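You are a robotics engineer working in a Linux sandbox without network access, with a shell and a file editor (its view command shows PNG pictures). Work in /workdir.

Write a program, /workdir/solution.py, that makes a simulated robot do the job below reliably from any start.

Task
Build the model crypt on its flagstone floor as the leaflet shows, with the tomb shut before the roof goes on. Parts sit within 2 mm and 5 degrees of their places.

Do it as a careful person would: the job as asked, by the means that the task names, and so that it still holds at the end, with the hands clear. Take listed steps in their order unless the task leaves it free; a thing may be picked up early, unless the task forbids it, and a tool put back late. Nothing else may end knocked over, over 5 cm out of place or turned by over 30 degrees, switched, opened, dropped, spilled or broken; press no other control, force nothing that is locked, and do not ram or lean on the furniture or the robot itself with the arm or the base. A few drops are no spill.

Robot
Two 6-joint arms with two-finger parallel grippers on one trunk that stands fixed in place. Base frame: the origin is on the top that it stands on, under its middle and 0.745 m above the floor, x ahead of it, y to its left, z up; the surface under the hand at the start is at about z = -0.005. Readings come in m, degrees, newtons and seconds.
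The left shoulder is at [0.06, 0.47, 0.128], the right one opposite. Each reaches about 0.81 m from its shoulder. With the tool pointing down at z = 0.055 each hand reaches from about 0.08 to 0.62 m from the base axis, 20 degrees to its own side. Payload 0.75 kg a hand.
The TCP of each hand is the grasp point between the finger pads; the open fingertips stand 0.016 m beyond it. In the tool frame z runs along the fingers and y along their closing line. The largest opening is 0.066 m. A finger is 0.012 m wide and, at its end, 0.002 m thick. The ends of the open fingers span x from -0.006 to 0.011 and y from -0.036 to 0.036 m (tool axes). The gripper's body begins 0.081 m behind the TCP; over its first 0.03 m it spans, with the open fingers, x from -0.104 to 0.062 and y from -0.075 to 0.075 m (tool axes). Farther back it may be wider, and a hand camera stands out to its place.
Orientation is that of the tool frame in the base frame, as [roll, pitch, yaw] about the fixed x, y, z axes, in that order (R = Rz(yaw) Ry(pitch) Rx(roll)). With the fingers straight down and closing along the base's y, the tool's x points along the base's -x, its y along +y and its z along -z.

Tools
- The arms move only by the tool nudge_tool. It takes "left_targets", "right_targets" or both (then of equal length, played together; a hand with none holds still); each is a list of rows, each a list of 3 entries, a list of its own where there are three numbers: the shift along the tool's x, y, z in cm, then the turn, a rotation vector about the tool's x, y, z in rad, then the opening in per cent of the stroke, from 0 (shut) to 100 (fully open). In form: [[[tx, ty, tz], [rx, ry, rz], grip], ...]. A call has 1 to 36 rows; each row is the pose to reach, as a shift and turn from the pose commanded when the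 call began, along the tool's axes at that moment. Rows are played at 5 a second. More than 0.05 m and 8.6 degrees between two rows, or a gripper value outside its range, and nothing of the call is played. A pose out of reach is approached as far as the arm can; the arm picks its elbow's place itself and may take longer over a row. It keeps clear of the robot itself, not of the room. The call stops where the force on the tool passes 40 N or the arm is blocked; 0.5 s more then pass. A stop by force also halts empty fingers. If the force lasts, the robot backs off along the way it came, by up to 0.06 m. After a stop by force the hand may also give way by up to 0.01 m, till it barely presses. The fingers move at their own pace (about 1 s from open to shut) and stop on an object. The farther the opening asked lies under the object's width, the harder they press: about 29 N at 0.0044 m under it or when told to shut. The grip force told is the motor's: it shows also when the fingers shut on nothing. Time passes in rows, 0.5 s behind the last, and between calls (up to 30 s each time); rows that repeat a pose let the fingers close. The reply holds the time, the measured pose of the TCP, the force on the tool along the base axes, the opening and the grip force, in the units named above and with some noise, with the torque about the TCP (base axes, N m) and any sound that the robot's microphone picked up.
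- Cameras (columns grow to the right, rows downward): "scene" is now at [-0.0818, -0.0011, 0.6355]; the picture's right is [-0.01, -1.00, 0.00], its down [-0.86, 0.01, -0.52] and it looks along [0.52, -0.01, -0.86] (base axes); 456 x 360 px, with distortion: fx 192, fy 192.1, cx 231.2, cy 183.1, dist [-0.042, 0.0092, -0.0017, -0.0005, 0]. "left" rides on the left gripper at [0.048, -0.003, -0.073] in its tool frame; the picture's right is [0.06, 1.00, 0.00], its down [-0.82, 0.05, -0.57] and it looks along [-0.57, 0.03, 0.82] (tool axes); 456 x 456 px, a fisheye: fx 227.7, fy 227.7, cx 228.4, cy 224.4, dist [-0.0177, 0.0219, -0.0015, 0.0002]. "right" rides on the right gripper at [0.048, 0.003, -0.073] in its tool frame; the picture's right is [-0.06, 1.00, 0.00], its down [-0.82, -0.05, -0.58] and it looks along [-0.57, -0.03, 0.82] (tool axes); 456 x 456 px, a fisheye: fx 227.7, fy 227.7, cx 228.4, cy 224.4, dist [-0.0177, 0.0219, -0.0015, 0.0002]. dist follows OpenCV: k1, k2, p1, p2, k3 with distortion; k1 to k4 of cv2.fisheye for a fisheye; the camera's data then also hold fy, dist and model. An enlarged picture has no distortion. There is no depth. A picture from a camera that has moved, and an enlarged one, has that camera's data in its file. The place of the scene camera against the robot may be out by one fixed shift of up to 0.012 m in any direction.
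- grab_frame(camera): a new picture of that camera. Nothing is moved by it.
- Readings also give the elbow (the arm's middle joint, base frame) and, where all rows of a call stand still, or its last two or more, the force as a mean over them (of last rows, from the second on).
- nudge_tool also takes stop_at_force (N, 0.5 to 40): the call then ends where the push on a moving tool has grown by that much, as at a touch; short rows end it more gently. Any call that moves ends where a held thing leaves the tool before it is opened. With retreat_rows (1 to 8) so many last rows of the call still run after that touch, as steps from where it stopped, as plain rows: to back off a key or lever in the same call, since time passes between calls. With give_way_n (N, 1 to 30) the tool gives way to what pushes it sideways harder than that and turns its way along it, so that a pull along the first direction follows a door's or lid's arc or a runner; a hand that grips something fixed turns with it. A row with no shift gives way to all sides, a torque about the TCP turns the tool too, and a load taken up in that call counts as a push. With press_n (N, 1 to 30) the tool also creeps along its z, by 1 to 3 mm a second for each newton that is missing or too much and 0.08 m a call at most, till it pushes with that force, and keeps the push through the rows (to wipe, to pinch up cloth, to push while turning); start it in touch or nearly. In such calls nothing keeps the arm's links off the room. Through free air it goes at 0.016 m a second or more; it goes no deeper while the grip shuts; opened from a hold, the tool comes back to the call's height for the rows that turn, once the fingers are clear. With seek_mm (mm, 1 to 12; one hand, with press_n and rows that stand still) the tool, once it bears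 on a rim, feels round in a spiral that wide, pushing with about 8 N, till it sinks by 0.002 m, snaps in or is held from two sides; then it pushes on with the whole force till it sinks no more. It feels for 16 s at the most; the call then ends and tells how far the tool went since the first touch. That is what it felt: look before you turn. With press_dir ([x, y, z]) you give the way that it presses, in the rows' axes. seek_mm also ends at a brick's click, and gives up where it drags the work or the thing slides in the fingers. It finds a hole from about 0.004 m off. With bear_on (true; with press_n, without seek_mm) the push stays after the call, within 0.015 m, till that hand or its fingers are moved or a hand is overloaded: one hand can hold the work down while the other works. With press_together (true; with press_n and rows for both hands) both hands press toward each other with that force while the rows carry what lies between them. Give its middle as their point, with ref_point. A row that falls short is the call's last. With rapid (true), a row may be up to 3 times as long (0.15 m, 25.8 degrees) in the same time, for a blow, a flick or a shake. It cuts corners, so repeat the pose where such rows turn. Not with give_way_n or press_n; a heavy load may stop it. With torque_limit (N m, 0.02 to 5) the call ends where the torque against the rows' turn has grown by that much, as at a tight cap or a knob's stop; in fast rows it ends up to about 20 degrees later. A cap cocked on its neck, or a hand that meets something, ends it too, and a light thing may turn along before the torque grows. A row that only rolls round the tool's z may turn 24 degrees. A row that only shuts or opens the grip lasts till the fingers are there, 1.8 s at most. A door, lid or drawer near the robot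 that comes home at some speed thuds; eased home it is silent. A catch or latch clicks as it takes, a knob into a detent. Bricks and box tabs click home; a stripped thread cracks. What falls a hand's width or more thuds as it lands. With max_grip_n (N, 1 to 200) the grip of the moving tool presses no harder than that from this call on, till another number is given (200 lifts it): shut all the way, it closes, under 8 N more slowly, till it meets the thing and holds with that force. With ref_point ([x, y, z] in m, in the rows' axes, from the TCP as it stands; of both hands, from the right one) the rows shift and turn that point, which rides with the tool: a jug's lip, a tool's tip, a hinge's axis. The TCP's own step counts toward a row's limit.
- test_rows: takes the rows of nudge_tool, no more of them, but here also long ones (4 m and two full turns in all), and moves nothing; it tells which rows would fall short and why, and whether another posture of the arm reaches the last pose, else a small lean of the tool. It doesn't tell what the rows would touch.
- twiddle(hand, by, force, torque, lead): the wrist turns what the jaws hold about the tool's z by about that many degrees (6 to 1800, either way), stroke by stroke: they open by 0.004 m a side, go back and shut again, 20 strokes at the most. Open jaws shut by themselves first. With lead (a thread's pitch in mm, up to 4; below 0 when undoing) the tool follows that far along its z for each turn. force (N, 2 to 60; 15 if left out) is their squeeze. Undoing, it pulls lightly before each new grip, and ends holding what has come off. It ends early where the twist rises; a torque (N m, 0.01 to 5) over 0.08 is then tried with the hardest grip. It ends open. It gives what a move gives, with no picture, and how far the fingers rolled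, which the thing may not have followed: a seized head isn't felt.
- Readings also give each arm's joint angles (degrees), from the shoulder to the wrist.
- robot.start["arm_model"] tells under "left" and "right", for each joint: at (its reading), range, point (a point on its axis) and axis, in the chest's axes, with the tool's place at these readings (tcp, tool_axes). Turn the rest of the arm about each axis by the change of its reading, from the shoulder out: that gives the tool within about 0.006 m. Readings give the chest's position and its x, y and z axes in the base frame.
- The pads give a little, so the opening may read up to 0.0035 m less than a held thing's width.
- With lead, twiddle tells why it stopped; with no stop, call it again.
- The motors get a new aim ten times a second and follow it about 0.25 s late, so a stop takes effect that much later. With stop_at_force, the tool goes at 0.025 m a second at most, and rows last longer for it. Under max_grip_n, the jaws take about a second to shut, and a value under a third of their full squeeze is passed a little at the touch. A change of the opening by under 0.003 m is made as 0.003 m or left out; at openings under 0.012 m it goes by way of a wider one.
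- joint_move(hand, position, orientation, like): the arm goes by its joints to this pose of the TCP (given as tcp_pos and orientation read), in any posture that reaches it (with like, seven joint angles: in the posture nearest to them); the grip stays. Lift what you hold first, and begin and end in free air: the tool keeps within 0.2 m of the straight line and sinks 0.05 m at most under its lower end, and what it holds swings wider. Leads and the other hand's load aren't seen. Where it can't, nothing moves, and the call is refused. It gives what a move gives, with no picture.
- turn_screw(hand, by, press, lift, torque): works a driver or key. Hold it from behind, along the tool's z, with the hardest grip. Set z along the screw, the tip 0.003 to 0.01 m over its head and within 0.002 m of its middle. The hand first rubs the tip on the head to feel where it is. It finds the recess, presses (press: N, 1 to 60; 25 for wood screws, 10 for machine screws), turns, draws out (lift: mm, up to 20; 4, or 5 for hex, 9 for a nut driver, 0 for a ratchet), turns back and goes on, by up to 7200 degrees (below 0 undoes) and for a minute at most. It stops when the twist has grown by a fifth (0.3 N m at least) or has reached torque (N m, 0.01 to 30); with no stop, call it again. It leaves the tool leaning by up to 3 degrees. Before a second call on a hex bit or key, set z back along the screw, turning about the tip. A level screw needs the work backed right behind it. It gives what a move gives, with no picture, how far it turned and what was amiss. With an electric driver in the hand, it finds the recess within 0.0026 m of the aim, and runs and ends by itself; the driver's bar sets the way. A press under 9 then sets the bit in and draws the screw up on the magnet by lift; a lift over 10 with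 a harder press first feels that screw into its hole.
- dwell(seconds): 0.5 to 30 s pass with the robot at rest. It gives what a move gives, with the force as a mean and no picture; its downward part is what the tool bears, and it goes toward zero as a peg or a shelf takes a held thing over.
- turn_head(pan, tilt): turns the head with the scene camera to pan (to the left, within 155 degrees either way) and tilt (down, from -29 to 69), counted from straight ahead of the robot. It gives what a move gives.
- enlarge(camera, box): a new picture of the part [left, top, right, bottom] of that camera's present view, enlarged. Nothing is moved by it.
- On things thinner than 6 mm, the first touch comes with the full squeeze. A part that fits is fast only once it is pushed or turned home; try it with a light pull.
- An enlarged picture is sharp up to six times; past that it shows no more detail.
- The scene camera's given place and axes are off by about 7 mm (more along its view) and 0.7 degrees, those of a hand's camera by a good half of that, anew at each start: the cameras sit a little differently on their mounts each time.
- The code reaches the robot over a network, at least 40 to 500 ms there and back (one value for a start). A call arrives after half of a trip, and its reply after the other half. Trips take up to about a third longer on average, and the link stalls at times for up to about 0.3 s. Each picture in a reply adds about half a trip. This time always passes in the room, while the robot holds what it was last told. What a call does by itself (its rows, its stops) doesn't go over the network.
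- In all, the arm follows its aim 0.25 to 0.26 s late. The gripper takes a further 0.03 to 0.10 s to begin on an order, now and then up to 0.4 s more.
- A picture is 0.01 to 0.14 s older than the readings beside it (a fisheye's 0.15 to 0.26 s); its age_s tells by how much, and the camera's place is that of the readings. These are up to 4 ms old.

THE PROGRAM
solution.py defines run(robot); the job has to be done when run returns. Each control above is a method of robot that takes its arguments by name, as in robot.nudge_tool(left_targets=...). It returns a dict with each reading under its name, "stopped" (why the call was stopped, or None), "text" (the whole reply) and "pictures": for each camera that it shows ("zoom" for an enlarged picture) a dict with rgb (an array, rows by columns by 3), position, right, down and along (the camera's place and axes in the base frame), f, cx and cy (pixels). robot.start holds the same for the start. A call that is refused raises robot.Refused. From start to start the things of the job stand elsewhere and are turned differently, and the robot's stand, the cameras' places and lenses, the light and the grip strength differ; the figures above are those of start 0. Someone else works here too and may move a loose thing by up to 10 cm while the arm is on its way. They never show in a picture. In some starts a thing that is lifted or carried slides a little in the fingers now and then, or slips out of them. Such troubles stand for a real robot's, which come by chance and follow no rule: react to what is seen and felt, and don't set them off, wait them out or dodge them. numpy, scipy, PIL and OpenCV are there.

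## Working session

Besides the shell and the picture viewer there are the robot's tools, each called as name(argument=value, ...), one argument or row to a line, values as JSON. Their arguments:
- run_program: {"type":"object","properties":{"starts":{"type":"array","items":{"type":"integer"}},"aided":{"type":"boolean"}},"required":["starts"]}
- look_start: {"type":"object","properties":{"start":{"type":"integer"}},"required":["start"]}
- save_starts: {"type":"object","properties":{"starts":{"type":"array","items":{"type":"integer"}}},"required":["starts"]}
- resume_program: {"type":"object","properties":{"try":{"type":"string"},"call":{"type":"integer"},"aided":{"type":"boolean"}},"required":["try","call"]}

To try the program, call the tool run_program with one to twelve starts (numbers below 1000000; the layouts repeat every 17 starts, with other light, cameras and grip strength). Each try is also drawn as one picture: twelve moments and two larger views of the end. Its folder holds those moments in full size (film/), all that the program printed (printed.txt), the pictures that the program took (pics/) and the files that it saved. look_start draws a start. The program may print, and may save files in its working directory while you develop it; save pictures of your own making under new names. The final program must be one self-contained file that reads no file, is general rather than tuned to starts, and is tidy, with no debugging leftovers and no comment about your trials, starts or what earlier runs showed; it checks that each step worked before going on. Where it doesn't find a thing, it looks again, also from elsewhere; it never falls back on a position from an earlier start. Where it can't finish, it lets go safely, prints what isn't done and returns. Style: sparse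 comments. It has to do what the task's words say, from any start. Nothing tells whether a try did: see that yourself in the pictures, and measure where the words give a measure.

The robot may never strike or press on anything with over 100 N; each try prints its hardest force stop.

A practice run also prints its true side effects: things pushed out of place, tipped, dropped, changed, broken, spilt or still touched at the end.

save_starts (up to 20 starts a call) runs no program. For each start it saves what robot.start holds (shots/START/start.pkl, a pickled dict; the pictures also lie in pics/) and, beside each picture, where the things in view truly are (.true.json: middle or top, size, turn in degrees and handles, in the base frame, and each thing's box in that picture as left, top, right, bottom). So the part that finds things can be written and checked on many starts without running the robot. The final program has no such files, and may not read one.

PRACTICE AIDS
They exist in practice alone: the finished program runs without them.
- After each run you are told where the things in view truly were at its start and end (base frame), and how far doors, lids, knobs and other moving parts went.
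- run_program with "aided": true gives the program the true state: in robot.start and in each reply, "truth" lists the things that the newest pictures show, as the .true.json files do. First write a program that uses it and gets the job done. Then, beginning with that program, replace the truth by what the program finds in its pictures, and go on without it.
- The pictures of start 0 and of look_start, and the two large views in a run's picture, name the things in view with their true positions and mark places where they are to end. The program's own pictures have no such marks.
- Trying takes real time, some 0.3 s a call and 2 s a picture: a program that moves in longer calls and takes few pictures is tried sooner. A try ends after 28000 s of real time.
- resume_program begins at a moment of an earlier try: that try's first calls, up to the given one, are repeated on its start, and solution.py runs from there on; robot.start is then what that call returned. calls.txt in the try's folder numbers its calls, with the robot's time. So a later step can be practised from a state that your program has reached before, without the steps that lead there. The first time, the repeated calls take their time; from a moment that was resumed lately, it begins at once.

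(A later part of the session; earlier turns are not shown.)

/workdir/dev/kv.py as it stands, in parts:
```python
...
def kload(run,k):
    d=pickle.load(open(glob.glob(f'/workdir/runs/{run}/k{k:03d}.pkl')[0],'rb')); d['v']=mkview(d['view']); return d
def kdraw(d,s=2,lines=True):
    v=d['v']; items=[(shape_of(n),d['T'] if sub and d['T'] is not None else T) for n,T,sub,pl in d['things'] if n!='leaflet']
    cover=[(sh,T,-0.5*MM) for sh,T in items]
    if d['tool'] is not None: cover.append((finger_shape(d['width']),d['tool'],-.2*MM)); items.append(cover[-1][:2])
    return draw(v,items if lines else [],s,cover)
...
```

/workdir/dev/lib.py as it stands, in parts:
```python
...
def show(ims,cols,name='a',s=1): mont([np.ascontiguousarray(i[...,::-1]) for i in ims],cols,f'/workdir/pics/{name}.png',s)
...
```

```bash
cd /workdir; cat src/a_geom.py src/b_view.py src/d_parts2.py
```

```text
import contextlib
import itertools
import math

import cv2
import numpy as np
from numpy.linalg import inv
from scipy.optimize import linear_sum_assignment
from scipy.spatial.transform import Rotation

MM = 1e-3
DEG = math.pi / 180
EX, EY, EZ = np.eye(3)


# ---------------------------------------------------------------- geometry

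def rot(v):
    return cv2.Rodrigues(np.asarray(v, float))[0]


def rotvec(R):
    w = np.array([R[2, 1] - R[1, 2], R[0, 2] - R[2, 0], R[1, 0] - R[0, 1]]) / 2
    s, c = math.sqrt(w @ w), (R[0, 0] + R[1, 1] + R[2, 2] - 1) / 2
    if c < -0.99:
        return Rotation.from_matrix(R).as_rotvec()
    return w * (math.atan2(s, c) / s) if s > 1e-12 else w


def rx(a):
    c, s = math.cos(a), math.sin(a)
    return np.array([[1, 0, 0], [0, c, -s], [0, s, c]])


def ry(a):
    c, s = math.cos(a), math.sin(a)
    return np.array([[c, 0, s], [0, 1, 0], [-s, 0, c]])


def rz(a):
    c, s = math.cos(a), math.sin(a)
    return np.array([[c, -s, 0], [s, c, 0], [0, 0, 1]])


def pose(p=(0, 0, 0), R=None):
    T = np.eye(4)
    T[:3, 3] = p
    if R is not None:
        T[:3, :3] = R
    return T


def apply(T, pts):
    return np.asarray(pts) @ T[:3, :3].T + T[:3, 3]


def norm(v):
    return np.sqrt(np.einsum("...i,...i", v, v))


def unit(v):
    return np.asarray(v) / np.maximum(norm(v), 1e-12)[..., None]


def shifted(T, d):
    return T + pose(d) - np.eye(4)


def moved(T, d):
    """T shifted by d[:3] and turned about its own origin by d[3:], both in outer axes."""
    return pose(T[:3, 3] + d[:3], rot(d[3:]) @ T[:3, :3])


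def delta(A, B):
    """The d for which moved(A, d) is B."""
    return np.r_[B[:3, 3] - A[:3, 3], rotvec(B[:3, :3] @ A[:3, :3].T)]


def blend(A, B, t):
    return moved(A, t * delta(A, B))


def wrap(a):
    return (a + math.pi) % (2 * math.pi) - math.pi


def yaw_of(T):
    return math.atan2(T[1, 0], T[0, 0])


# ---------------------------------------------------------------- kinematics

SHOULDER = {"left": np.array([0.06, 0.47, 0.128]), "right": np.array([0.06, -0.47, 0.128])}
UPPER, FORE, HAND = math.hypot(0.05955, 0.3), 0.3, 0.1997
CRANK = math.atan2(0.05955, 0.3)
LIMITS = np.array([[-150, -95, 20, -170, 12, -172], [150, 68, 172, 170, 124, 172]]) * DEG


def chain(side, q):
    """Elbow, wrist and tool pose at the six joint angles q."""
    R = rz(q[0])
    elbow = SHOULDER[side] + UPPER * (R @ ry(q[1] + CRANK))[:, 2]
    R = R @ ry(q[1] + q[2])
    wrist = elbow + FORE * R[:, 2]
    R = R @ rz(q[3]) @ ry(q[4]) @ rz(q[5])
    return elbow, wrist, pose(wrist + HAND * R[:, 2], R)


def fk(side, q):
    return chain(side, q)[2]


def ik(side, T):
    """The joint angles for one tool pose or many. Out of reach, the arm stretches toward the pose."""
    w = T[..., :3, 3] - HAND * T[..., :3, 2] - SHOULDER[side]
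    x, y, z = np.moveaxis(w, -1, 0)
    c = np.clip((norm(w) ** 2 - UPPER ** 2 - FORE ** 2) / (2 * UPPER * FORE), -1, math.cos(11 * DEG))
    bend, waist = np.arccos(c), np.arctan2(y, x)
    slope = bend + np.arctan2(np.hypot(x, y), z) - np.arctan2(FORE * np.sin(bend), UPPER + FORE * c)
    across = np.stack([-np.sin(waist), np.cos(waist), 0 * waist], -1)
    fore = np.stack([np.sin(slope) * np.cos(waist), np.sin(slope) * np.sin(waist), np.cos(slope)], -1)
    M = np.stack([np.cross(across, fore), across, fore], -2) @ T[..., :3, :3]
    return np.stack([waist, slope - bend - CRANK, bend + CRANK, np.arctan2(M[..., 1, 2], M[..., 0, 2]),
                     np.arccos(np.clip(M[..., 2, 2], -1, 1)), np.arctan2(M[..., 2, 1], -M[..., 2, 0])], -1)


def jacobian(side, q):
    elbow, wrist, T = chain(side, q)
    across = rz(q[0])[:, 1]
    fore = rz(q[0]) @ ry(q[1] + q[2])
    axes = np.array([EZ, across, across, fore[:, 2], (fore @ rz(q[3]))[:, 1], T[:3, 2]])
    points = np.array([SHOULDER[side], SHOULDER[side], elbow, wrist, wrist, wrist])
    return np.c_[np.cross(axes, T[:3, 3] - points), axes].T


# ---------------------------------------------------------------- pictures

class View:
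    """An undistorted picture and the pose T of its camera."""

    def __init__(self, picture):
        self.rgb = np.ascontiguousarray(picture["rgb"])
        self.f, self.c = picture["f"], np.array([picture["cx"], picture["cy"]])
        u, _, vt = np.linalg.svd(np.c_[picture["right"], picture["down"], picture["along"]])
        self.T = pose(picture["position"], u @ vt)
        self.size = np.array(self.rgb.shape[1::-1])
        self.soft = cv2.GaussianBlur(self.rgb.astype(np.float32), (0, 0), 0.6)
        self.grain = 1 + 0.7 * float(np.percentile(norm(self.soft[2::5, ::5] - self.soft[:-2:5, ::5]), 30))

    def project(self, pts):
        p = (pts - self.T[:3, 3]) @ self.T[:3, :3]
        return self.c + self.f * p[..., :2] / np.maximum(p[..., 2:], 1e-3)

    def rays(self, uv):
        d = (np.asarray(uv, float) - self.c) / self.f
        return np.concatenate([d, np.ones_like(d[..., :1])], -1) @ self.T[:3, :3].T

    def on_level(self, uv, z):
        d = self.rays(uv)
        return self.T[:3, 3] + d * (z - self.T[2, 3]) / d[..., 2:]

    def holds(self, uv, margin=2):
        return np.all((uv > margin) & (uv < self.size - 1 - margin), -1)


def sample(image, uv):
    flat = np.ascontiguousarray(uv, np.float32).reshape(-1, 2)
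    n = len(flat)
    grid = np.pad(flat, ((0, -n % 512 if n else 512), (0, 0))).reshape(-1, 512, 2)
    out = cv2.remap(image, grid, None, cv2.INTER_LINEAR, borderMode=cv2.BORDER_REPLICATE)
    return out.reshape(-1, *image.shape[2:])[:n].reshape(uv.shape[:-1] + image.shape[2:])


def stitch(tiles):
    """One picture from enlargements that were taken from the same camera pose."""
    f = float(np.median([t["f"] for t in tiles]))
    spans = np.array([[(np.array(p) - (t["cx"], t["cy"])) * f / t["f"] for p in ((0, 0), t["rgb"].shape[1::-1])]
                      for t in tiles])
    low = np.floor(spans[:, 0].min(0))
    size = tuple(int(n) for n in spans[:, 1].max(0) - low)
    total = np.zeros(size[::-1] + (4,), np.float32)
    for t, span in zip(tiles, spans):
        ramps = [np.clip(np.minimum(np.arange(n), np.arange(n)[::-1]) - 1, 0, 8) for n in t["rgb"].shape[:2]]
        weight = np.outer(*ramps)[..., None].astype(np.float32)
        M = np.c_[np.eye(2) * f / t["f"], span[0] - low]
        total += cv2.warpAffine(np.concatenate([t["rgb"] * weight, weight], 2), M, size)
    for reach, weight in ((5, 1e-2), (15, 1e-4), (61, 1e-6)):
        total += weight * cv2.GaussianBlur(total, (reach, reach), 0)
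    total += 1e-8 * total.mean((0, 1))
    rgb = (total[..., :3] / total[..., 3:]).round().astype(np.uint8)
    return dict(tiles[0], rgb=rgb, f=f, cx=-low[0], cy=-low[1])


UP = np.eye(3)
ON_SIDE, ON_END, ON_TOP = rx(math.pi / 2), ry(math.pi / 2), rx(math.pi)


class Kind:
    """A sort of thing.

    fold: how often it repeats in a turn about z. rests: how it can lie. twin: a pose that looks much alike.
    holds: where fingers can pinch it, as axis, point and width in mm, the best first.
    hollows: sockets and slots as x, y, half length, half width and bottom in mm.
    """

    def __init__(self, name, shape, count, fold, rests=(UP,), holds=(), twin=None, hollows=None):
        self.name, self.shape, self.count, self.fold = name, shape, count, fold
        self.rests, self.holds, self.twin, self.hollows = rests, holds, twin, hollows
        self.turns = np.array([pose(R=rz(2 * math.pi * k / fold)) for k in range(fold)])

    def twins(self, T):
        return [np.eye(4)] + [self.twin] * int(self.twin is not None and (T @ self.twin)[2, 2] > -0.8)

    def levelled(self, T):
        """T turned about the thing's middle until it stands or lies flat."""
        ups = [e * axis for axis in UP for e in SIDES] + [unit(T[2, :3] * (1, 1, 0))] * (self.fold == ROUND)
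        up = T[:3, :3] @ max(ups, key=lambda u: T[2, :3] @ u)
        return self.turned(T, unit(np.cross(up, EZ)) * math.acos(min(up[2], 1)))

    def turned(self, T, turn):
        return pose(apply(T, self.shape.middle), rot(turn) @ T[:3, :3]) @ pose(-self.shape.middle)

    def nearest(self, T, like):
        """Of the poses that are the same as T, the one nearest to like."""
        return max(T @ self.turns, key=lambda X: np.sum(X[:3, :3] * like[:3, :3]))


SOCKETS = list(itertools.product((-80, 0, 80), (-40, 40)))
RACK_SOCKETS = list(itertools.product((-52, 0, 52), (-27.5, 27.5)))
RACK_SLOTS = [(0, -50), (0, 0), (0, 50)]
ROUND = 24

FLOOR = Kind("floor", floor_shape(), 1, 1, twin=pose(R=rz(math.pi)), hollows=[(*at, 8, 8, -7) for at in SOCKETS])
LEAFLET = Kind("leaflet", leaflet_shape(), 1, 1)
PILLAR_RACK = Kind("pillar rack", rack_shape((156, 100), RACK_SOCKETS), 1, 2,
                   hollows=[(*at, 11, 11, 7) for at in RACK_SOCKETS])
WALL_RACK = Kind("wall rack", rack_shape((96, 145), ()), 2, 2, hollows=[(*at, 41, 12, 6) for at in RACK_SLOTS])
TOMB = Kind("tomb", tomb_shape(), 1, 2, (UP, ON_END, ON_SIDE, ON_TOP), [(EX, (0, 0, 12), 26), (EY, (0, 0, 12), 46)])
LID = Kind("lid", lid_shape(), 1, 2, (UP, ON_END, ON_SIDE, ON_TOP), [(EX, (0, 0, 12), 28), (EY, (0, 0, 12), 48)])
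WELL = Kind("well", well_shape(), 1, ROUND, (UP, ON_SIDE, ON_TOP), [(EY, (0, 0, 13), 32)])
PILLAR = Kind("pillar", pillar_shape(), 6, 4, (ON_SIDE, UP), [(EY, (0, 0, z), 20) for z in (37, 27, 47)],
              pose((0, 0, 0.056), ON_TOP))
WALL = Kind("wall", wall_shape(gap=21), 6, 2, (UP, ON_SIDE, ON_END),
            [(EY, (x, 0, 45), 10) for x in (0, -16, 16)] + [(e * EZ, (0, 0, 27), 54) for e in SIDES],
            pose((0, 0, 0.054), ON_TOP))
ROOF = Kind("roof", roof_shape(), 1, 2, holds=[(EX, (0, 0, 18), 22), (EY, (0, 0, 18), 22)],
            twin=pose(R=rz(math.pi / 2)), hollows=[(0, y, 31, 9, 6) for y in (-40, 40)])
BATTLEMENT = Kind("battlement", battlement_shape(), 2, 2, (UP, ON_SIDE, ON_TOP, ON_END),
                  [(EY, (0, 0, 13), 12), (EX, (0, 0, 13), 56)])
BRAZIER = Kind("brazier", brazier_shape(), 2, ROUND, (UP, ON_SIDE), [(EY, (0, 0, 14), 21.5)])
PARTS = (ROOF, WALL, BATTLEMENT, TOMB, LID, WELL, BRAZIER, PILLAR)
TRUNK = trunk_shape()
WALL_SHAPES = {name: wall_shape(opening) for name, opening in OPENINGS.items()}


class Thing:
    """A thing at the pose T; goal is set while it sits in its place."""

    def __init__(self, kind, T):
        self.kind, self.shape, self.name, self.T = kind, kind.shape, kind.name, T
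        self.score, self.goal, self.tries = 0.0, None, 0

    @property
    def middle(self):
        return apply(self.T, self.shape.middle)


class Goal:
    """A part's place on the floor, how far above it the part first engages, and the places that guide it."""

    def __init__(self, name, at, entry, hosts=(), turn=0):
        self.name, self.entry, self.hosts = name, entry * MM, hosts
        self.T = pose(np.multiply(at, MM), rz(turn * DEG))


def leaflet_steps():
    """The floor's x runs from the tomb to the well, and its doorstep is at -y."""
    tomb = Goal("tomb", (-40, 0, -4), 4.3)
    pillars = {at: Goal("pillar", (*at, 0), 7.3) for at in SOCKETS}

    def around(*at):
        return [goal for socket, goal in pillars.items() if math.dist(socket, at) < 60]

    def wall(name, x, y):
        return Goal(name + " wall", (x, y, 0), 56, around(x, y), 0 if y else 90)

    roof = Goal("roof", (-40, 0, 56), 7, around(-40, 0))
    return [[tomb, Goal("well", (40, 0, -4), 4.3)],
            [Goal("lid", (-40, 0, 9), 7, [tomb])],
            list(pillars.values()),
            [wall("plain", -40, 40), wall("window", 40, 40)],
            [wall("window", -80, 0), wall("plain", 80, 0)],
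            [wall("barred", -40, -40), wall("door", 40, -40)],
            [roof],
            [Goal("battlement", (-40, y, 62), 4, [roof]) for y in (-40, 40)],
            [Goal("brazier", (80, y, 56), 7, around(80, y)) for y in (-40, 40)]]


STEPS = leaflet_steps()
GOALS = sum(STEPS, [])
```

run_program(
  starts=[103,102],
)

```text
start 103: the program ran to its end; ended at 891 s after 561 calls; force stops 0; side effects: none; picture: runs/018_start103/film.png
truly, at the start (base frame, m): crypt floor middle [0.4, 0.037, 0.016], turned 175.0 degrees; crypt pillar middle [0.173, 0.158, 0.034], turned 29.0 degrees; crypt pillar middle [0.177, 0.294, 0.034], turned -71.0 degrees; crypt pillar middle [0.139, 0.19, 0.009], turned -53.0 degrees; crypt pillar middle [0.283, 0.328, 0.05], turned -91.0 degrees; crypt pillar middle [0.256, 0.161, 0.043], turned 33.0 degrees; crypt pillar middle [0.221, 0.095, 0.043], turned 101.0 degrees; plain wall middle [0.465, 0.252, 0.041], turned -91.0 degrees; window wall middle [0.325, -0.175, 0.041], turned -91.0 degrees; window wall middle [0.415, 0.253, 0.041], turned -91.0 degrees; plain wall middle [0.275, -0.173, 0.041], turned -91.0 degrees; barred wall middle [0.365, 0.255, 0.041], turned -91.0 degrees; door wall middle [0.225, -0.172, 0.041], turned -91.0 degrees; stone tomb middle [0.319, 0.408, 0.018], turned -68.0 degrees; tomb lid middle [0.46, 0.387, 0.017], turned -15.0 degrees; stone well middle [0.208, 0.4, 0.019], turned -24.0 degrees
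truly, at the end (base frame, m): crypt floor middle [0.4, 0.037, 0.016], turned 175.0 degrees; crypt pillar middle [0.396, -0.008, 0.051], turned -4.0 degrees; crypt pillar middle [0.323, 0.078, 0.051], turned -95.0 degrees; crypt pillar middle [0.317, -0.001, 0.051], turned 85.0 degrees; crypt pillar middle [0.403, 0.072, 0.051], turned 176.0 degrees; crypt pillar middle [0.483, 0.065, 0.051], turned 85.0 degrees; crypt pillar middle [0.476, -0.015, 0.051], turned 85.0 degrees; plain wall middle [0.436, -0.012, 0.051], turned 175.0 degrees; window wall middle [0.48, 0.025, 0.051], turned -95.0 degrees; window wall middle [0.357, -0.005, 0.051], turned -5.0 degrees; plain wall middle [0.32, 0.039, 0.051], turned -95.0 degrees; barred wall middle [0.443, 0.068, 0.051], turned -5.0 degrees; door wall middle [0.363, 0.075, 0.051], turned -5.0 degrees; stone tomb middle [0.44, 0.028, 0.03], turned -5.0 degrees; tomb lid middle [0.44, 0.027, 0.043], turned 175.0 degrees; stone well middle [0.36, 0.035, 0.031], turned 10.0 degrees
0.0]
886   seated pillar 0.42 0.42 0.43 [0.5 0.0 0.4]
886   seated pillar 0.65 0.65 0.27 [0.3 0.0 0.8]
886   seated pillar 0.25 0.25 0.37 [0.5 0.0 0.4]
886   seated battlement 0.57 0.57 0.87 [0.6 0.1 0.8]
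886   seated battlement 0.63 0.63 0.83 [0.6 0.1 0.5]
886   seated pillar 0.00 0.00 0.00 [0.0 0.0 0.0]
886   seated plain wall 0.29 0.29 0.50 [0.2 0.0 0.8]
886   seated brazier 0.63 0.63 1.00 [0.5 0.1 0.1]
886   seated pillar 0.54 0.54 0.63 [0.2 0.0 0.5]
886 INSPECT [] k123
The crypt is built.

start 102: the program ran to its end; ended at 924 s after 581 calls; force stops 0; side effects: none; picture: runs/018_start102/film.png
truly, at the start (base frame, m): crypt floor middle [0.428, 0.026, 0.008], turned 89.0 degrees; crypt pillar middle [0.286, 0.022, 0.036], turned 66.0 degrees; crypt pillar middle [0.143, 0.215, 0.001], turned -32.0 degrees; crypt pillar middle [0.24, -0.036, 0.036], turned -88.0 degrees; crypt pillar middle [0.282, 0.321, 0.043], turned -88.0 degrees; crypt pillar middle [0.24, 0.136, 0.01], turned 36.0 degrees; crypt pillar middle [0.184, 0.104, 0.027], turned 97.0 degrees; plain wall middle [0.467, 0.255, 0.033], turned -88.0 degrees; window wall middle [0.351, -0.179, 0.033], turned -88.0 degrees; window wall middle [0.418, 0.254, 0.033], turned -88.0 degrees; plain wall middle [0.301, -0.18, 0.033], turned -88.0 degrees; barred wall middle [0.368, 0.252, 0.033], turned -88.0 degrees; door wall middle [0.251, -0.182, 0.033], turned -88.0 degrees; stone tomb middle [0.323, 0.386, 0.01], turned -88.0 degrees; tomb lid middle [0.47, 0.43, 0.01], turned -170.0 degrees; stone well middle [0.099, 0.324, 0.002], turned 124.0 degrees
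truly, at the end (base frame, m): crypt floor middle [0.428, 0.026, 0.008], turned 89.0 degrees; crypt pillar middle [0.461, -0.055, 0.044], turned -1.0 degrees; crypt pillar middle [0.463, 0.025, 0.044], turned 89.0 degrees; crypt pillar middle [0.381, -0.053, 0.044], turned -92.0 degrees; crypt pillar middle [0.465, 0.104, 0.044], turned -91.0 degrees; crypt pillar middle [0.383, 0.027, 0.044], turned 178.0 degrees; crypt pillar middle [0.385, 0.107, 0.044], turned 89.0 degrees; plain wall middle [0.425, 0.106, 0.043], turned -2.0 degrees; window wall middle [0.421, -0.054, 0.043], turned 178.0 degrees; window wall middle [0.384, 0.066, 0.043], turned -92.0 degrees; plain wall middle [0.382, -0.014, 0.043], turned -92.0 degrees; barred wall middle [0.462, -0.015, 0.043], turned -91.0 degrees; door wall middle [0.464, 0.064, 0.043], turned -92.0 degrees; stone tomb middle [0.422, -0.015, 0.022], turned 89.0 degrees; tomb lid middle [0.423, -0.015, 0.036], turned -91.0 degrees; stone well middle [0.424, 0.066, 0.023], turned 74.0 degrees
53 0.53 1.00 [0.4 0.1 0.8]
907   seated pillar 0.46 0.46 0.13 [0.2 0.0 0.1]
907   seated battlement 0.54 0.54 0.75 [0.1 0.0 0.4]
907   seated pillar 0.49 0.49 0.22 [0.4 0.0 0.7]
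907 INSPECT ['plain wall'] k118
910   crypt 0.54 700 [-0.4 0.8 0.5 0.2 0.2 0.1]
910   seated plain wall 0.00 0.00 0.00 [0.0 0.0 0.0]
910 INSPECT ['plain wall'] k119
919   crypt 0.52 700 [0.6 -1.3 -0.4 0.2 -0.3 -0.1]
919   seated plain wall 0.28 0.28 0.25 [0.2 0.0 0.9]
919 INSPECT ['plain wall'] k120
The crypt is built.
```

View /workdir/runs/018_start103/film.png

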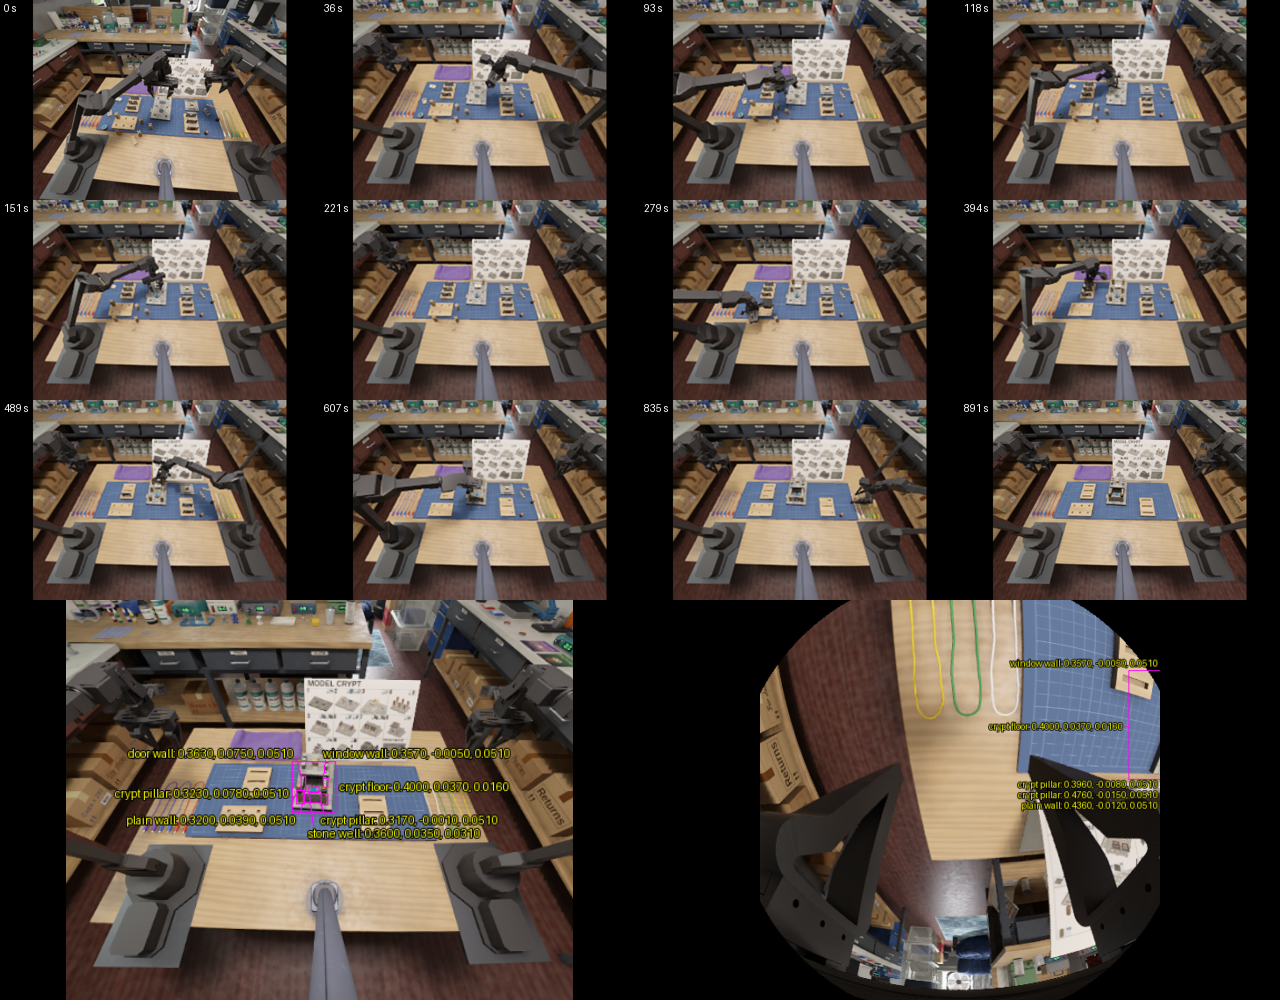

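```bash
cd /workdir; cp -r src src_v2; for s in 103 102; do echo == $s; grep 'LEG\|INSERTED\|Looking\|INSPECT\|survey\|hunt\|tight\|gone\|out of\|slipped' runs/018_start$s/printed.txt | cut -c1-150; done
```

```text
== 103
9 survey k1 {} [('barred wall', 0.44)]
99 LEG left tomb to [-40.0 0.0 -4.0] 0.32 [20.1 20.0]
120 INSERTED tomb 1
125 LEG left well to [40.0 0.0 -4.0] 0.14 [19.8 20.1]
147 INSERTED well 1
152 LEG left lid to [-40.0 0.0 9.0] 1.03 [20.4 19.6]
176 INSERTED lid 1
180 LEG right pillar to [-80.0 40.0 0.0] 0.20 [30.0 30.1]
210 INSERTED pillar 1
216 LEG left pillar to [-80.0 -40.0 0.0] 0.09 [19.9 19.8]
240 INSERTED pillar 1
244 LEG left pillar to [0.0 -40.0 0.0] 0.07 [0.7 0.0]
266 INSERTED pillar 1
270 LEG left pillar to [80.0 -40.0 0.0] 0.03 [10.2 10.0]
300 INSERTED pillar 2
304 LEG left pillar to [0.0 40.0 0.0] 0.08 [20.0 20.0]
323 INSERTED pillar 1
327 LEG left pillar to [80.0 40.0 0.0] 1.05 [31.0 59.9]
Looking again: the pillar is not where it was
340 gone pillar 0.05 1.00
340 survey k42 {} [('barred wall', 0.44)]
351 INSPECT [] k43
351 LEG left pillar to [80.0 40.0 0.0] 0.78 [40.9 50.0]
379 INSERTED pillar 1
383 LEG left plain wall to [-40.0 40.0 0.0] 0.91 [30.1 30.4]
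418 INSERTED plain wall 1
422 LEG left window wall to [40.0 40.0 0.0] 0.26 [9.8 10.1]
454 INSERTED window wall 1
458 LEG right window wall to [-80.0 0.0 0.0] 2.99 [38.3 40.2]
496 INSERTED window wall 1
501 LEG right plain wall to [80.0 0.0 0.0] 0.29 [9.2 10.0]
532 INSERTED plain wall 1
536 LEG left barred wall to [-40.0 -40.0 0.0] 0.16 [9.3 10.2]
574 INSERTED barred wall 1
579 LEG left door wall to [40.0 -40.0 0.0] 1.27 [32.0 30.4]
Looking again: the door wall slid too far in the fingers
620 survey k86 {} []
651 INSPECT [] k88
651 LEG right door wall to None 2.58 [9.6 10.0]
685 LEG left door wall to [40.0 -40.0 0.0] 0.05 [0.2 0.2]
723 INSERTED door wall 1
731 INSPECT [] k97
731 LEG right roof to [-40.0 0.0 56.0] 0.46 [29.6 30.2]
758 INSERTED roof 1
763 LEG right battlement to [-40.0 -40.0 62.0] 1.08 [39.6 40.2]
795 INSERTED battlement 2
800 LEG right battlement to [-40.0 40.0 62.0] 0.72 [27.0 30.8]
825 INSERTED battlement 1
829 LEG right brazier to [80.0 -40.0 56.0] 0.35 [29.5 29.7]
851 INSERTED brazier 1
855 LEG right brazier to [80.0 40.0 56.0] 0.01 [9.9 9.6]
879 INSERTED brazier 1
886 INSPECT [] k123
== 102
10 survey k1 {} []
101 LEG left tomb to [-40.0 0.0 -4.0] 0.41 [20.0 20.0]
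126 INSERTED tomb 1
130 LEG left well to [40.0 0.0 -4.0] 0.15 [19.8 20.3]
154 INSERTED well 1
159 LEG left lid to [-40.0 0.0 9.0] 1.16 [29.7 30.1]
195 INSERTED lid 1
199 LEG left pillar to [80.0 -40.0 0.0] 0.12 [10.1 9.8]
230 INSERTED pillar 2
235 LEG right pillar to [-80.0 -40.0 0.0] 0.10 [20.3 20.1]
265 INSERTED pillar 1
270 LEG left pillar to [80.0 40.0 0.0] 0.04 [10.0 10.2]
297 INSERTED pillar 1
302 LEG left pillar to [0.0 -40.0 0.0] 1.61 [41.3 49.6]
341 INSERTED pillar 3
346 LEG right pillar to [-80.0 40.0 0.0] 0.06 [0.4 0.2]
372 INSERTED pillar 1
377 LEG left pillar to [0.0 40.0 0.0] 0.74 [40.0 49.9]
409 INSERTED pillar 1
413 LEG left window wall to [40.0 40.0 0.0] 0.17 [2.5 0.4]
443 INSERTED window wall 1
448 LEG right plain wall to [-40.0 40.0 0.0] 0.23 [9.0 10.2]
481 INSERTED plain wall 1
486 LEG left plain wall to [80.0 0.0 0.0] 0.14 [0.9 0.3]
523 INSERTED plain wall 1
528 LEG right window wall to [-80.0 0.0 0.0] 0.17 [10.4 10.7]
567 INSERTED window wall 1
571 LEG left barred wall to [-40.0 -40.0 0.0] 1.24 [29.4 30.1]
610 INSERTED barred wall 1
614 LEG left door wall to [40.0 -40.0 0.0] 2.12 [42.1 40.0]
Looking again: the door wall slid too far in the fingers
665 survey k88 {} []
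705 INSPECT [] k90
705 LEG left door wall to [40.0 -40.0 0.0] 0.30 [10.8 9.9]
733 INSERTED door wall 1
741 INSPECT [] k97
741 LEG right roof to [-40.0 0.0 56.0] 0.41 [30.1 30.3]
774 INSERTED roof 1
779 LEG right battlement to [-40.0 -40.0 62.0] 0.91 [36.4 40.1]
799 INSERTED battlement 1
803 LEG right battlement to [-40.0 40.0 62.0] 0.64 [15.9 20.0]
825 INSERTED battlement 1
829 LEG left brazier to [80.0 -40.0 56.0] 0.12 [30.1 30.2]
860 INSERTED brazier 1
865 LEG right brazier to [80.0 40.0 56.0] 0.60 [40.2 40.4]
895 INSERTED brazier 1
907 INSPECT ['plain wall'] k118
910 INSPECT ['plain wall'] k119
919 INSPECT ['plain wall'] k120
```

```bash
cd /workdir; cat dev/lg.sh; dev/lg.sh 018_start103 579 652 | grep -v seated | cut -c1-160; echo; dev/lg.sh 018_start102 614 706 | grep -v seated| cut -c1-160; cat dev/kv.py
```

```text
#!/bin/bash
# lg.sh run from to
awk -v a=$2 -v b=$3 '$1+0>=a && $1+0<=b' /workdir/runs/$1/printed.txt | grep -v neighbour | cut -c1-${4:-120}
579   crypt 0.44 700 [-0.3 0.1 -0.1 -0.0 0.3 0.1]
579 LEG left door wall to [40.0 -40.0 0.0] 1.27 [32.0 30.4]
584 identify door wall 0.60 0.62 0.90 [-5.3 2.4 -4.5 2.1 3.4 1.0] k80
588   down 0 0.57 [0.2 -0.5 -0.1 0.0 -0.0 -0.0] [1.0 0.5 -2.3 0.3 0.1 -0.0]
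590   hover 2 [0.4 -0.5 1.3] [-0.4 -0.2 0.7 -0.1 0.0 -0.0]
592   grip 8.90 [1.1 -0.4 0.9 0.1 0.0 0.0]
597   hold 0.48 [1.0 -0.8 3.5 0.7 3.5 -0.5] k81
597   crypt 0.37 700 [0.2 0.1 0.3 -0.2 0.0 0.0]
602   hover 4 [0.0 0.2 -0.1] [0.0 -0.1 1.0 0.0 -0.2 -0.1]
603   hold 0.45 [0.4 -0.2 -0.0 0.3 0.5 0.2] k82
603   crypt 0.39 700 [0.3 -0.5 0.3 -0.1 0.0 -0.1]
603   seat 52.22 52.05 [0.5 0.5 52.1 -0.3 0.3 -0.3]
605   lower 45.22 [1.8 -0.8 52.3 -0.5 -0.6 -0.2]
605   hold 0.47 [-3.2 0.8 -3.7 -0.8 -4.2 -0.1] k83
605   crypt 0.38 700 [-0.1 -0.3 -0.5 0.2 0.5 -0.0]
605   seat 60.39 57.17 [-2.4 -0.1 56.8 -0.3 -5.4 0.3]
607   hold 0.46 [5.2 0.0 -2.5 -0.1 11.9 -0.0] k84
607   crypt 0.38 700 [-0.1 0.3 0.4 -0.2 -0.4 0.0]
611   hover 3 [0.9 0.0 -1.0] [0.7 0.2 0.6 0.1 -0.3 0.0]
612   hold 0.48 [6.6 -0.3 -7.7 0.3 14.1 -0.3] k85
612   crypt 0.37 700 [0.4 -0.2 0.1 -0.2 -0.4 0.0]
620 recheck floor 0.49 [0.1 0.9 -0.2 0.4 0.4 -0.1]
620 survey k86 {} []
636   hold 0.52 [-0.9 0.4 2.4 -0.1 0.5 0.5] k87
638   lower 18.83 [0.6 -0.8 17.8 0.3 -0.4 0.1]
640   lower 9.77 [0.8 -0.4 7.2 0.2 -0.6 -0.1]
640   lower 8.00 [0.7 0.3 6.5 0.2 -0.5 0.1]
642   lower -1.53 [1.7 -1.7 6.0 -0.5 -0.1 0.4]
651   crypt 0.45 700 [-0.3 0.1 -0.9 0.2 -0.1 0.1]
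651 INSPECT [] k88
651 LEG right door wall to None 2.58 [9.6 10.0]

614   crypt 0.47 700 [0.2 0.1 0.2 0.1 -0.0 0.1]
614 LEG left door wall to [40.0 -40.0 0.0] 2.12 [42.1 40.0]
618 identify door wall 0.62 0.62 0.92 [-5.1 0.4 -2.6 1.9 3.8 1.1] k79
622   down 0 0.61 [-0.1 -0.3 -0.1 0.2 -0.0 0.2] [-0.4 0.5 -0.4 0.4 -0.1 0.2]
624   grip 9.40 [-1.0 0.3 0.5 0.1 -0.2 -0.0]
629   hold 0.58 [1.2 -0.1 1.6 -0.0 2.5 -0.1] k80
629   crypt 0.43 700 [-0.1 0.5 -1.3 0.1 0.0 -0.1]
633   hover 3 [0.1 0.8 -0.2] [0.1 -0.4 2.1 -0.2 -0.1 0.0]
634   hold 0.60 [0.8 -0.2 -1.8 0.1 2.6 -0.3] k81
634   crypt 0.41 700 [-0.7 -0.7 0.6 -0.0 0.0 -0.1]
634   seat 54.33 53.20 [0.8 -1.0 52.9 1.9 -0.2 0.6]
636   lower 47.33 [0.2 -2.3 51.5 -0.6 -0.4 -0.1]
636   hold 0.61 [-1.6 -0.3 -3.4 0.4 1.0 0.0] k82
636   crypt 0.41 700 [0.5 0.0 -0.3 0.2 -0.2 -0.1]
636   seat 54.90 54.73 [0.2 -1.8 54.7 0.3 -0.1 -0.1]
638   hold 0.63 [4.6 -0.3 -5.0 0.4 9.2 -0.2] k83
638   crypt 0.43 700 [-0.2 0.2 0.9 -0.2 0.2 0.1]
640   hover 1 [0.5 0.0 0.2] [0.0 -0.4 2.0 -0.2 -0.0 0.0]
641   hold 0.64 [-0.6 -0.0 0.8 0.1 -0.6 -0.0] k84
641   crypt 0.42 700 [-0.2 0.0 0.1 0.1 -0.0 -0.2]
641   seat 51.27 50.82 [0.0 0.1 50.9 -0.8 -0.2 0.4]
643   lower 44.27 [-0.4 0.6 45.5 0.2 -0.1 -0.0]
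643   hold 0.67 [-4.6 0.3 -0.9 -0.1 -0.2 0.2] k85
643   crypt 0.41 700 [-0.0 -0.3 -0.1 -0.1 -0.0 -0.0]
643   seat 49.97 49.87 [-0.1 -1.2 49.9 0.1 -0.4 0.0]
645   lower 41.86 [0.1 -0.9 44.6 0.1 -0.4 -0.0]
646   lower 36.56 [-0.2 -0.5 38.3 0.3 -0.3 -0.0]
647   lower 30.27 [-0.0 -0.4 32.4 0.2 -0.3 0.1]
648   lower 24.41 [-0.3 -0.4 26.0 0.3 -0.3 0.0]
650   lower 19.97 [-0.6 -0.2 21.8 -0.1 -0.5 -0.3]
650   hold 0.56 [-1.2 -0.1 -0.7 0.2 -1.0 -0.1] k86
650   crypt 0.35 700 [0.4 0.6 0.2 -0.7 0.1 0.1]
650   seat 23.40 23.20 [-0.5 -1.0 23.2 -0.3 -0.4 -0.4]
651   lower 15.21 [-0.0 -0.4 16.7 -0.0 -0.2 -0.1]
652   lower 8.67 [0.1 -0.4 9.7 0.0 -0.1 0.0]
654   lower 1.69 [0.4 -1.4 7.9 -0.6 -0.2 0.0]
654   hold 0.59 [-43.6 0.0 25.9 0.1 -76.4 -0.3] k87
654   crypt 0.34 700 [0.9 -1.5 -0.3 -0.6 -0.2 0.3]
665 recheck floor 0.49 [0.3 1.0 0.1 1.0 0.0 -0.0]
665 survey k88 {} []
680   hold 0.56 [48.8 -0.1 -28.2 -0.1 78.4 0.0] k89
692   lower 16.66 [-0.5 -0.2 15.1 0.3 0.2 -0.0]
693   lower 8.00 [-0.3 0.3 7.3 -0.0 0.6 0.2]
694   lower -0.71 [-0.2 -1.2 1.3 -0.4 0.3 0.0]
696   lower -5.00 [0.4 -2.1 0.8 -0.7 -0.3 -0.2]
705   crypt 0.48 700 [-0.5 -0.2 0.0 0.1 -0.3 -0.0]
705 INSPECT [] k90
705 LEG left door wall to [40.0 -40.0 0.0] 0.30 [10.8 9.9]
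from lib import *
KINDS={k.name:k for k in PARTS+(FLOOR,LEAFLET,PILLAR_RACK,WALL_RACK)}
def shape_of(n): return WALL_SHAPES[n] if n in WALL_SHAPES else KINDS[n].shape
def kload(run,k):
    d=pickle.load(open(glob.glob(f'/workdir/runs/{run}/k{k:03d}.pkl')[0],'rb')); d['v']=mkview(d['view']); return d
def kdraw(d,s=2,lines=True):
    v=d['v']; items=[(shape_of(n),d['T'] if sub and d['T'] is not None else T) for n,T,sub,pl in d['things'] if n!='leaflet']
    cover=[(sh,T,-0.5*MM) for sh,T in items]
    if d['tool'] is not None: cover.append((finger_shape(d['width']),d['tool'],-.2*MM)); items.append(cover[-1][:2])
    return draw(v,items if lines else [],s,cover)
def subject(d): return [t for t in d['things'] if t[2]][0]
def kcover(d):
    return [(shape_of(n),T,-1.5*MM if n in KINDS and KINDS[n].hollows else 0) for n,T,sub,pl in d['things'] if not sub]+[(finger_shape(d['width']),d['tool'],.7*MM)]
def kcrop(d,size=480,T=None,shape=None):
    v=d['v']; sh=shape or shape_of(subject(d)[0]); T=d['T'] if T is None else T
    uv=v.project(apply(T,sh.vertices)); s=size/(np.ptp(uv,axis=0).max()+40)
    im=draw(v,[(sh,T)],s,[(a,b,-.3*MM) for a,b,c in kcover(d)],crop=size)
    return np.pad(im,((0,size-im.shape[0]),(0,size-im.shape[1]),(0,0)))
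if __name__=='__main__':
    run=sys.argv[1]; s=float(sys.argv[2]); cols=int(sys.argv[3])
    show([kdraw(kload(run,abs(int(k))),s,int(k)>0) for k in sys.argv[4:]],cols)
```

```bash
cd /workdir/dev; rm -f ../pics/a.png; python3 - <<'E'
from kv import *
ims=[kdraw(kload('018_start103',k),1.1,True) for k in (81,83,84,85)]+[kdraw(kload('018_start102',k),1.1,True) for k in (80,83,86,87)]
show(ims,4)
E
ls ../pics/a.png
```

```text
../pics/a.png
```

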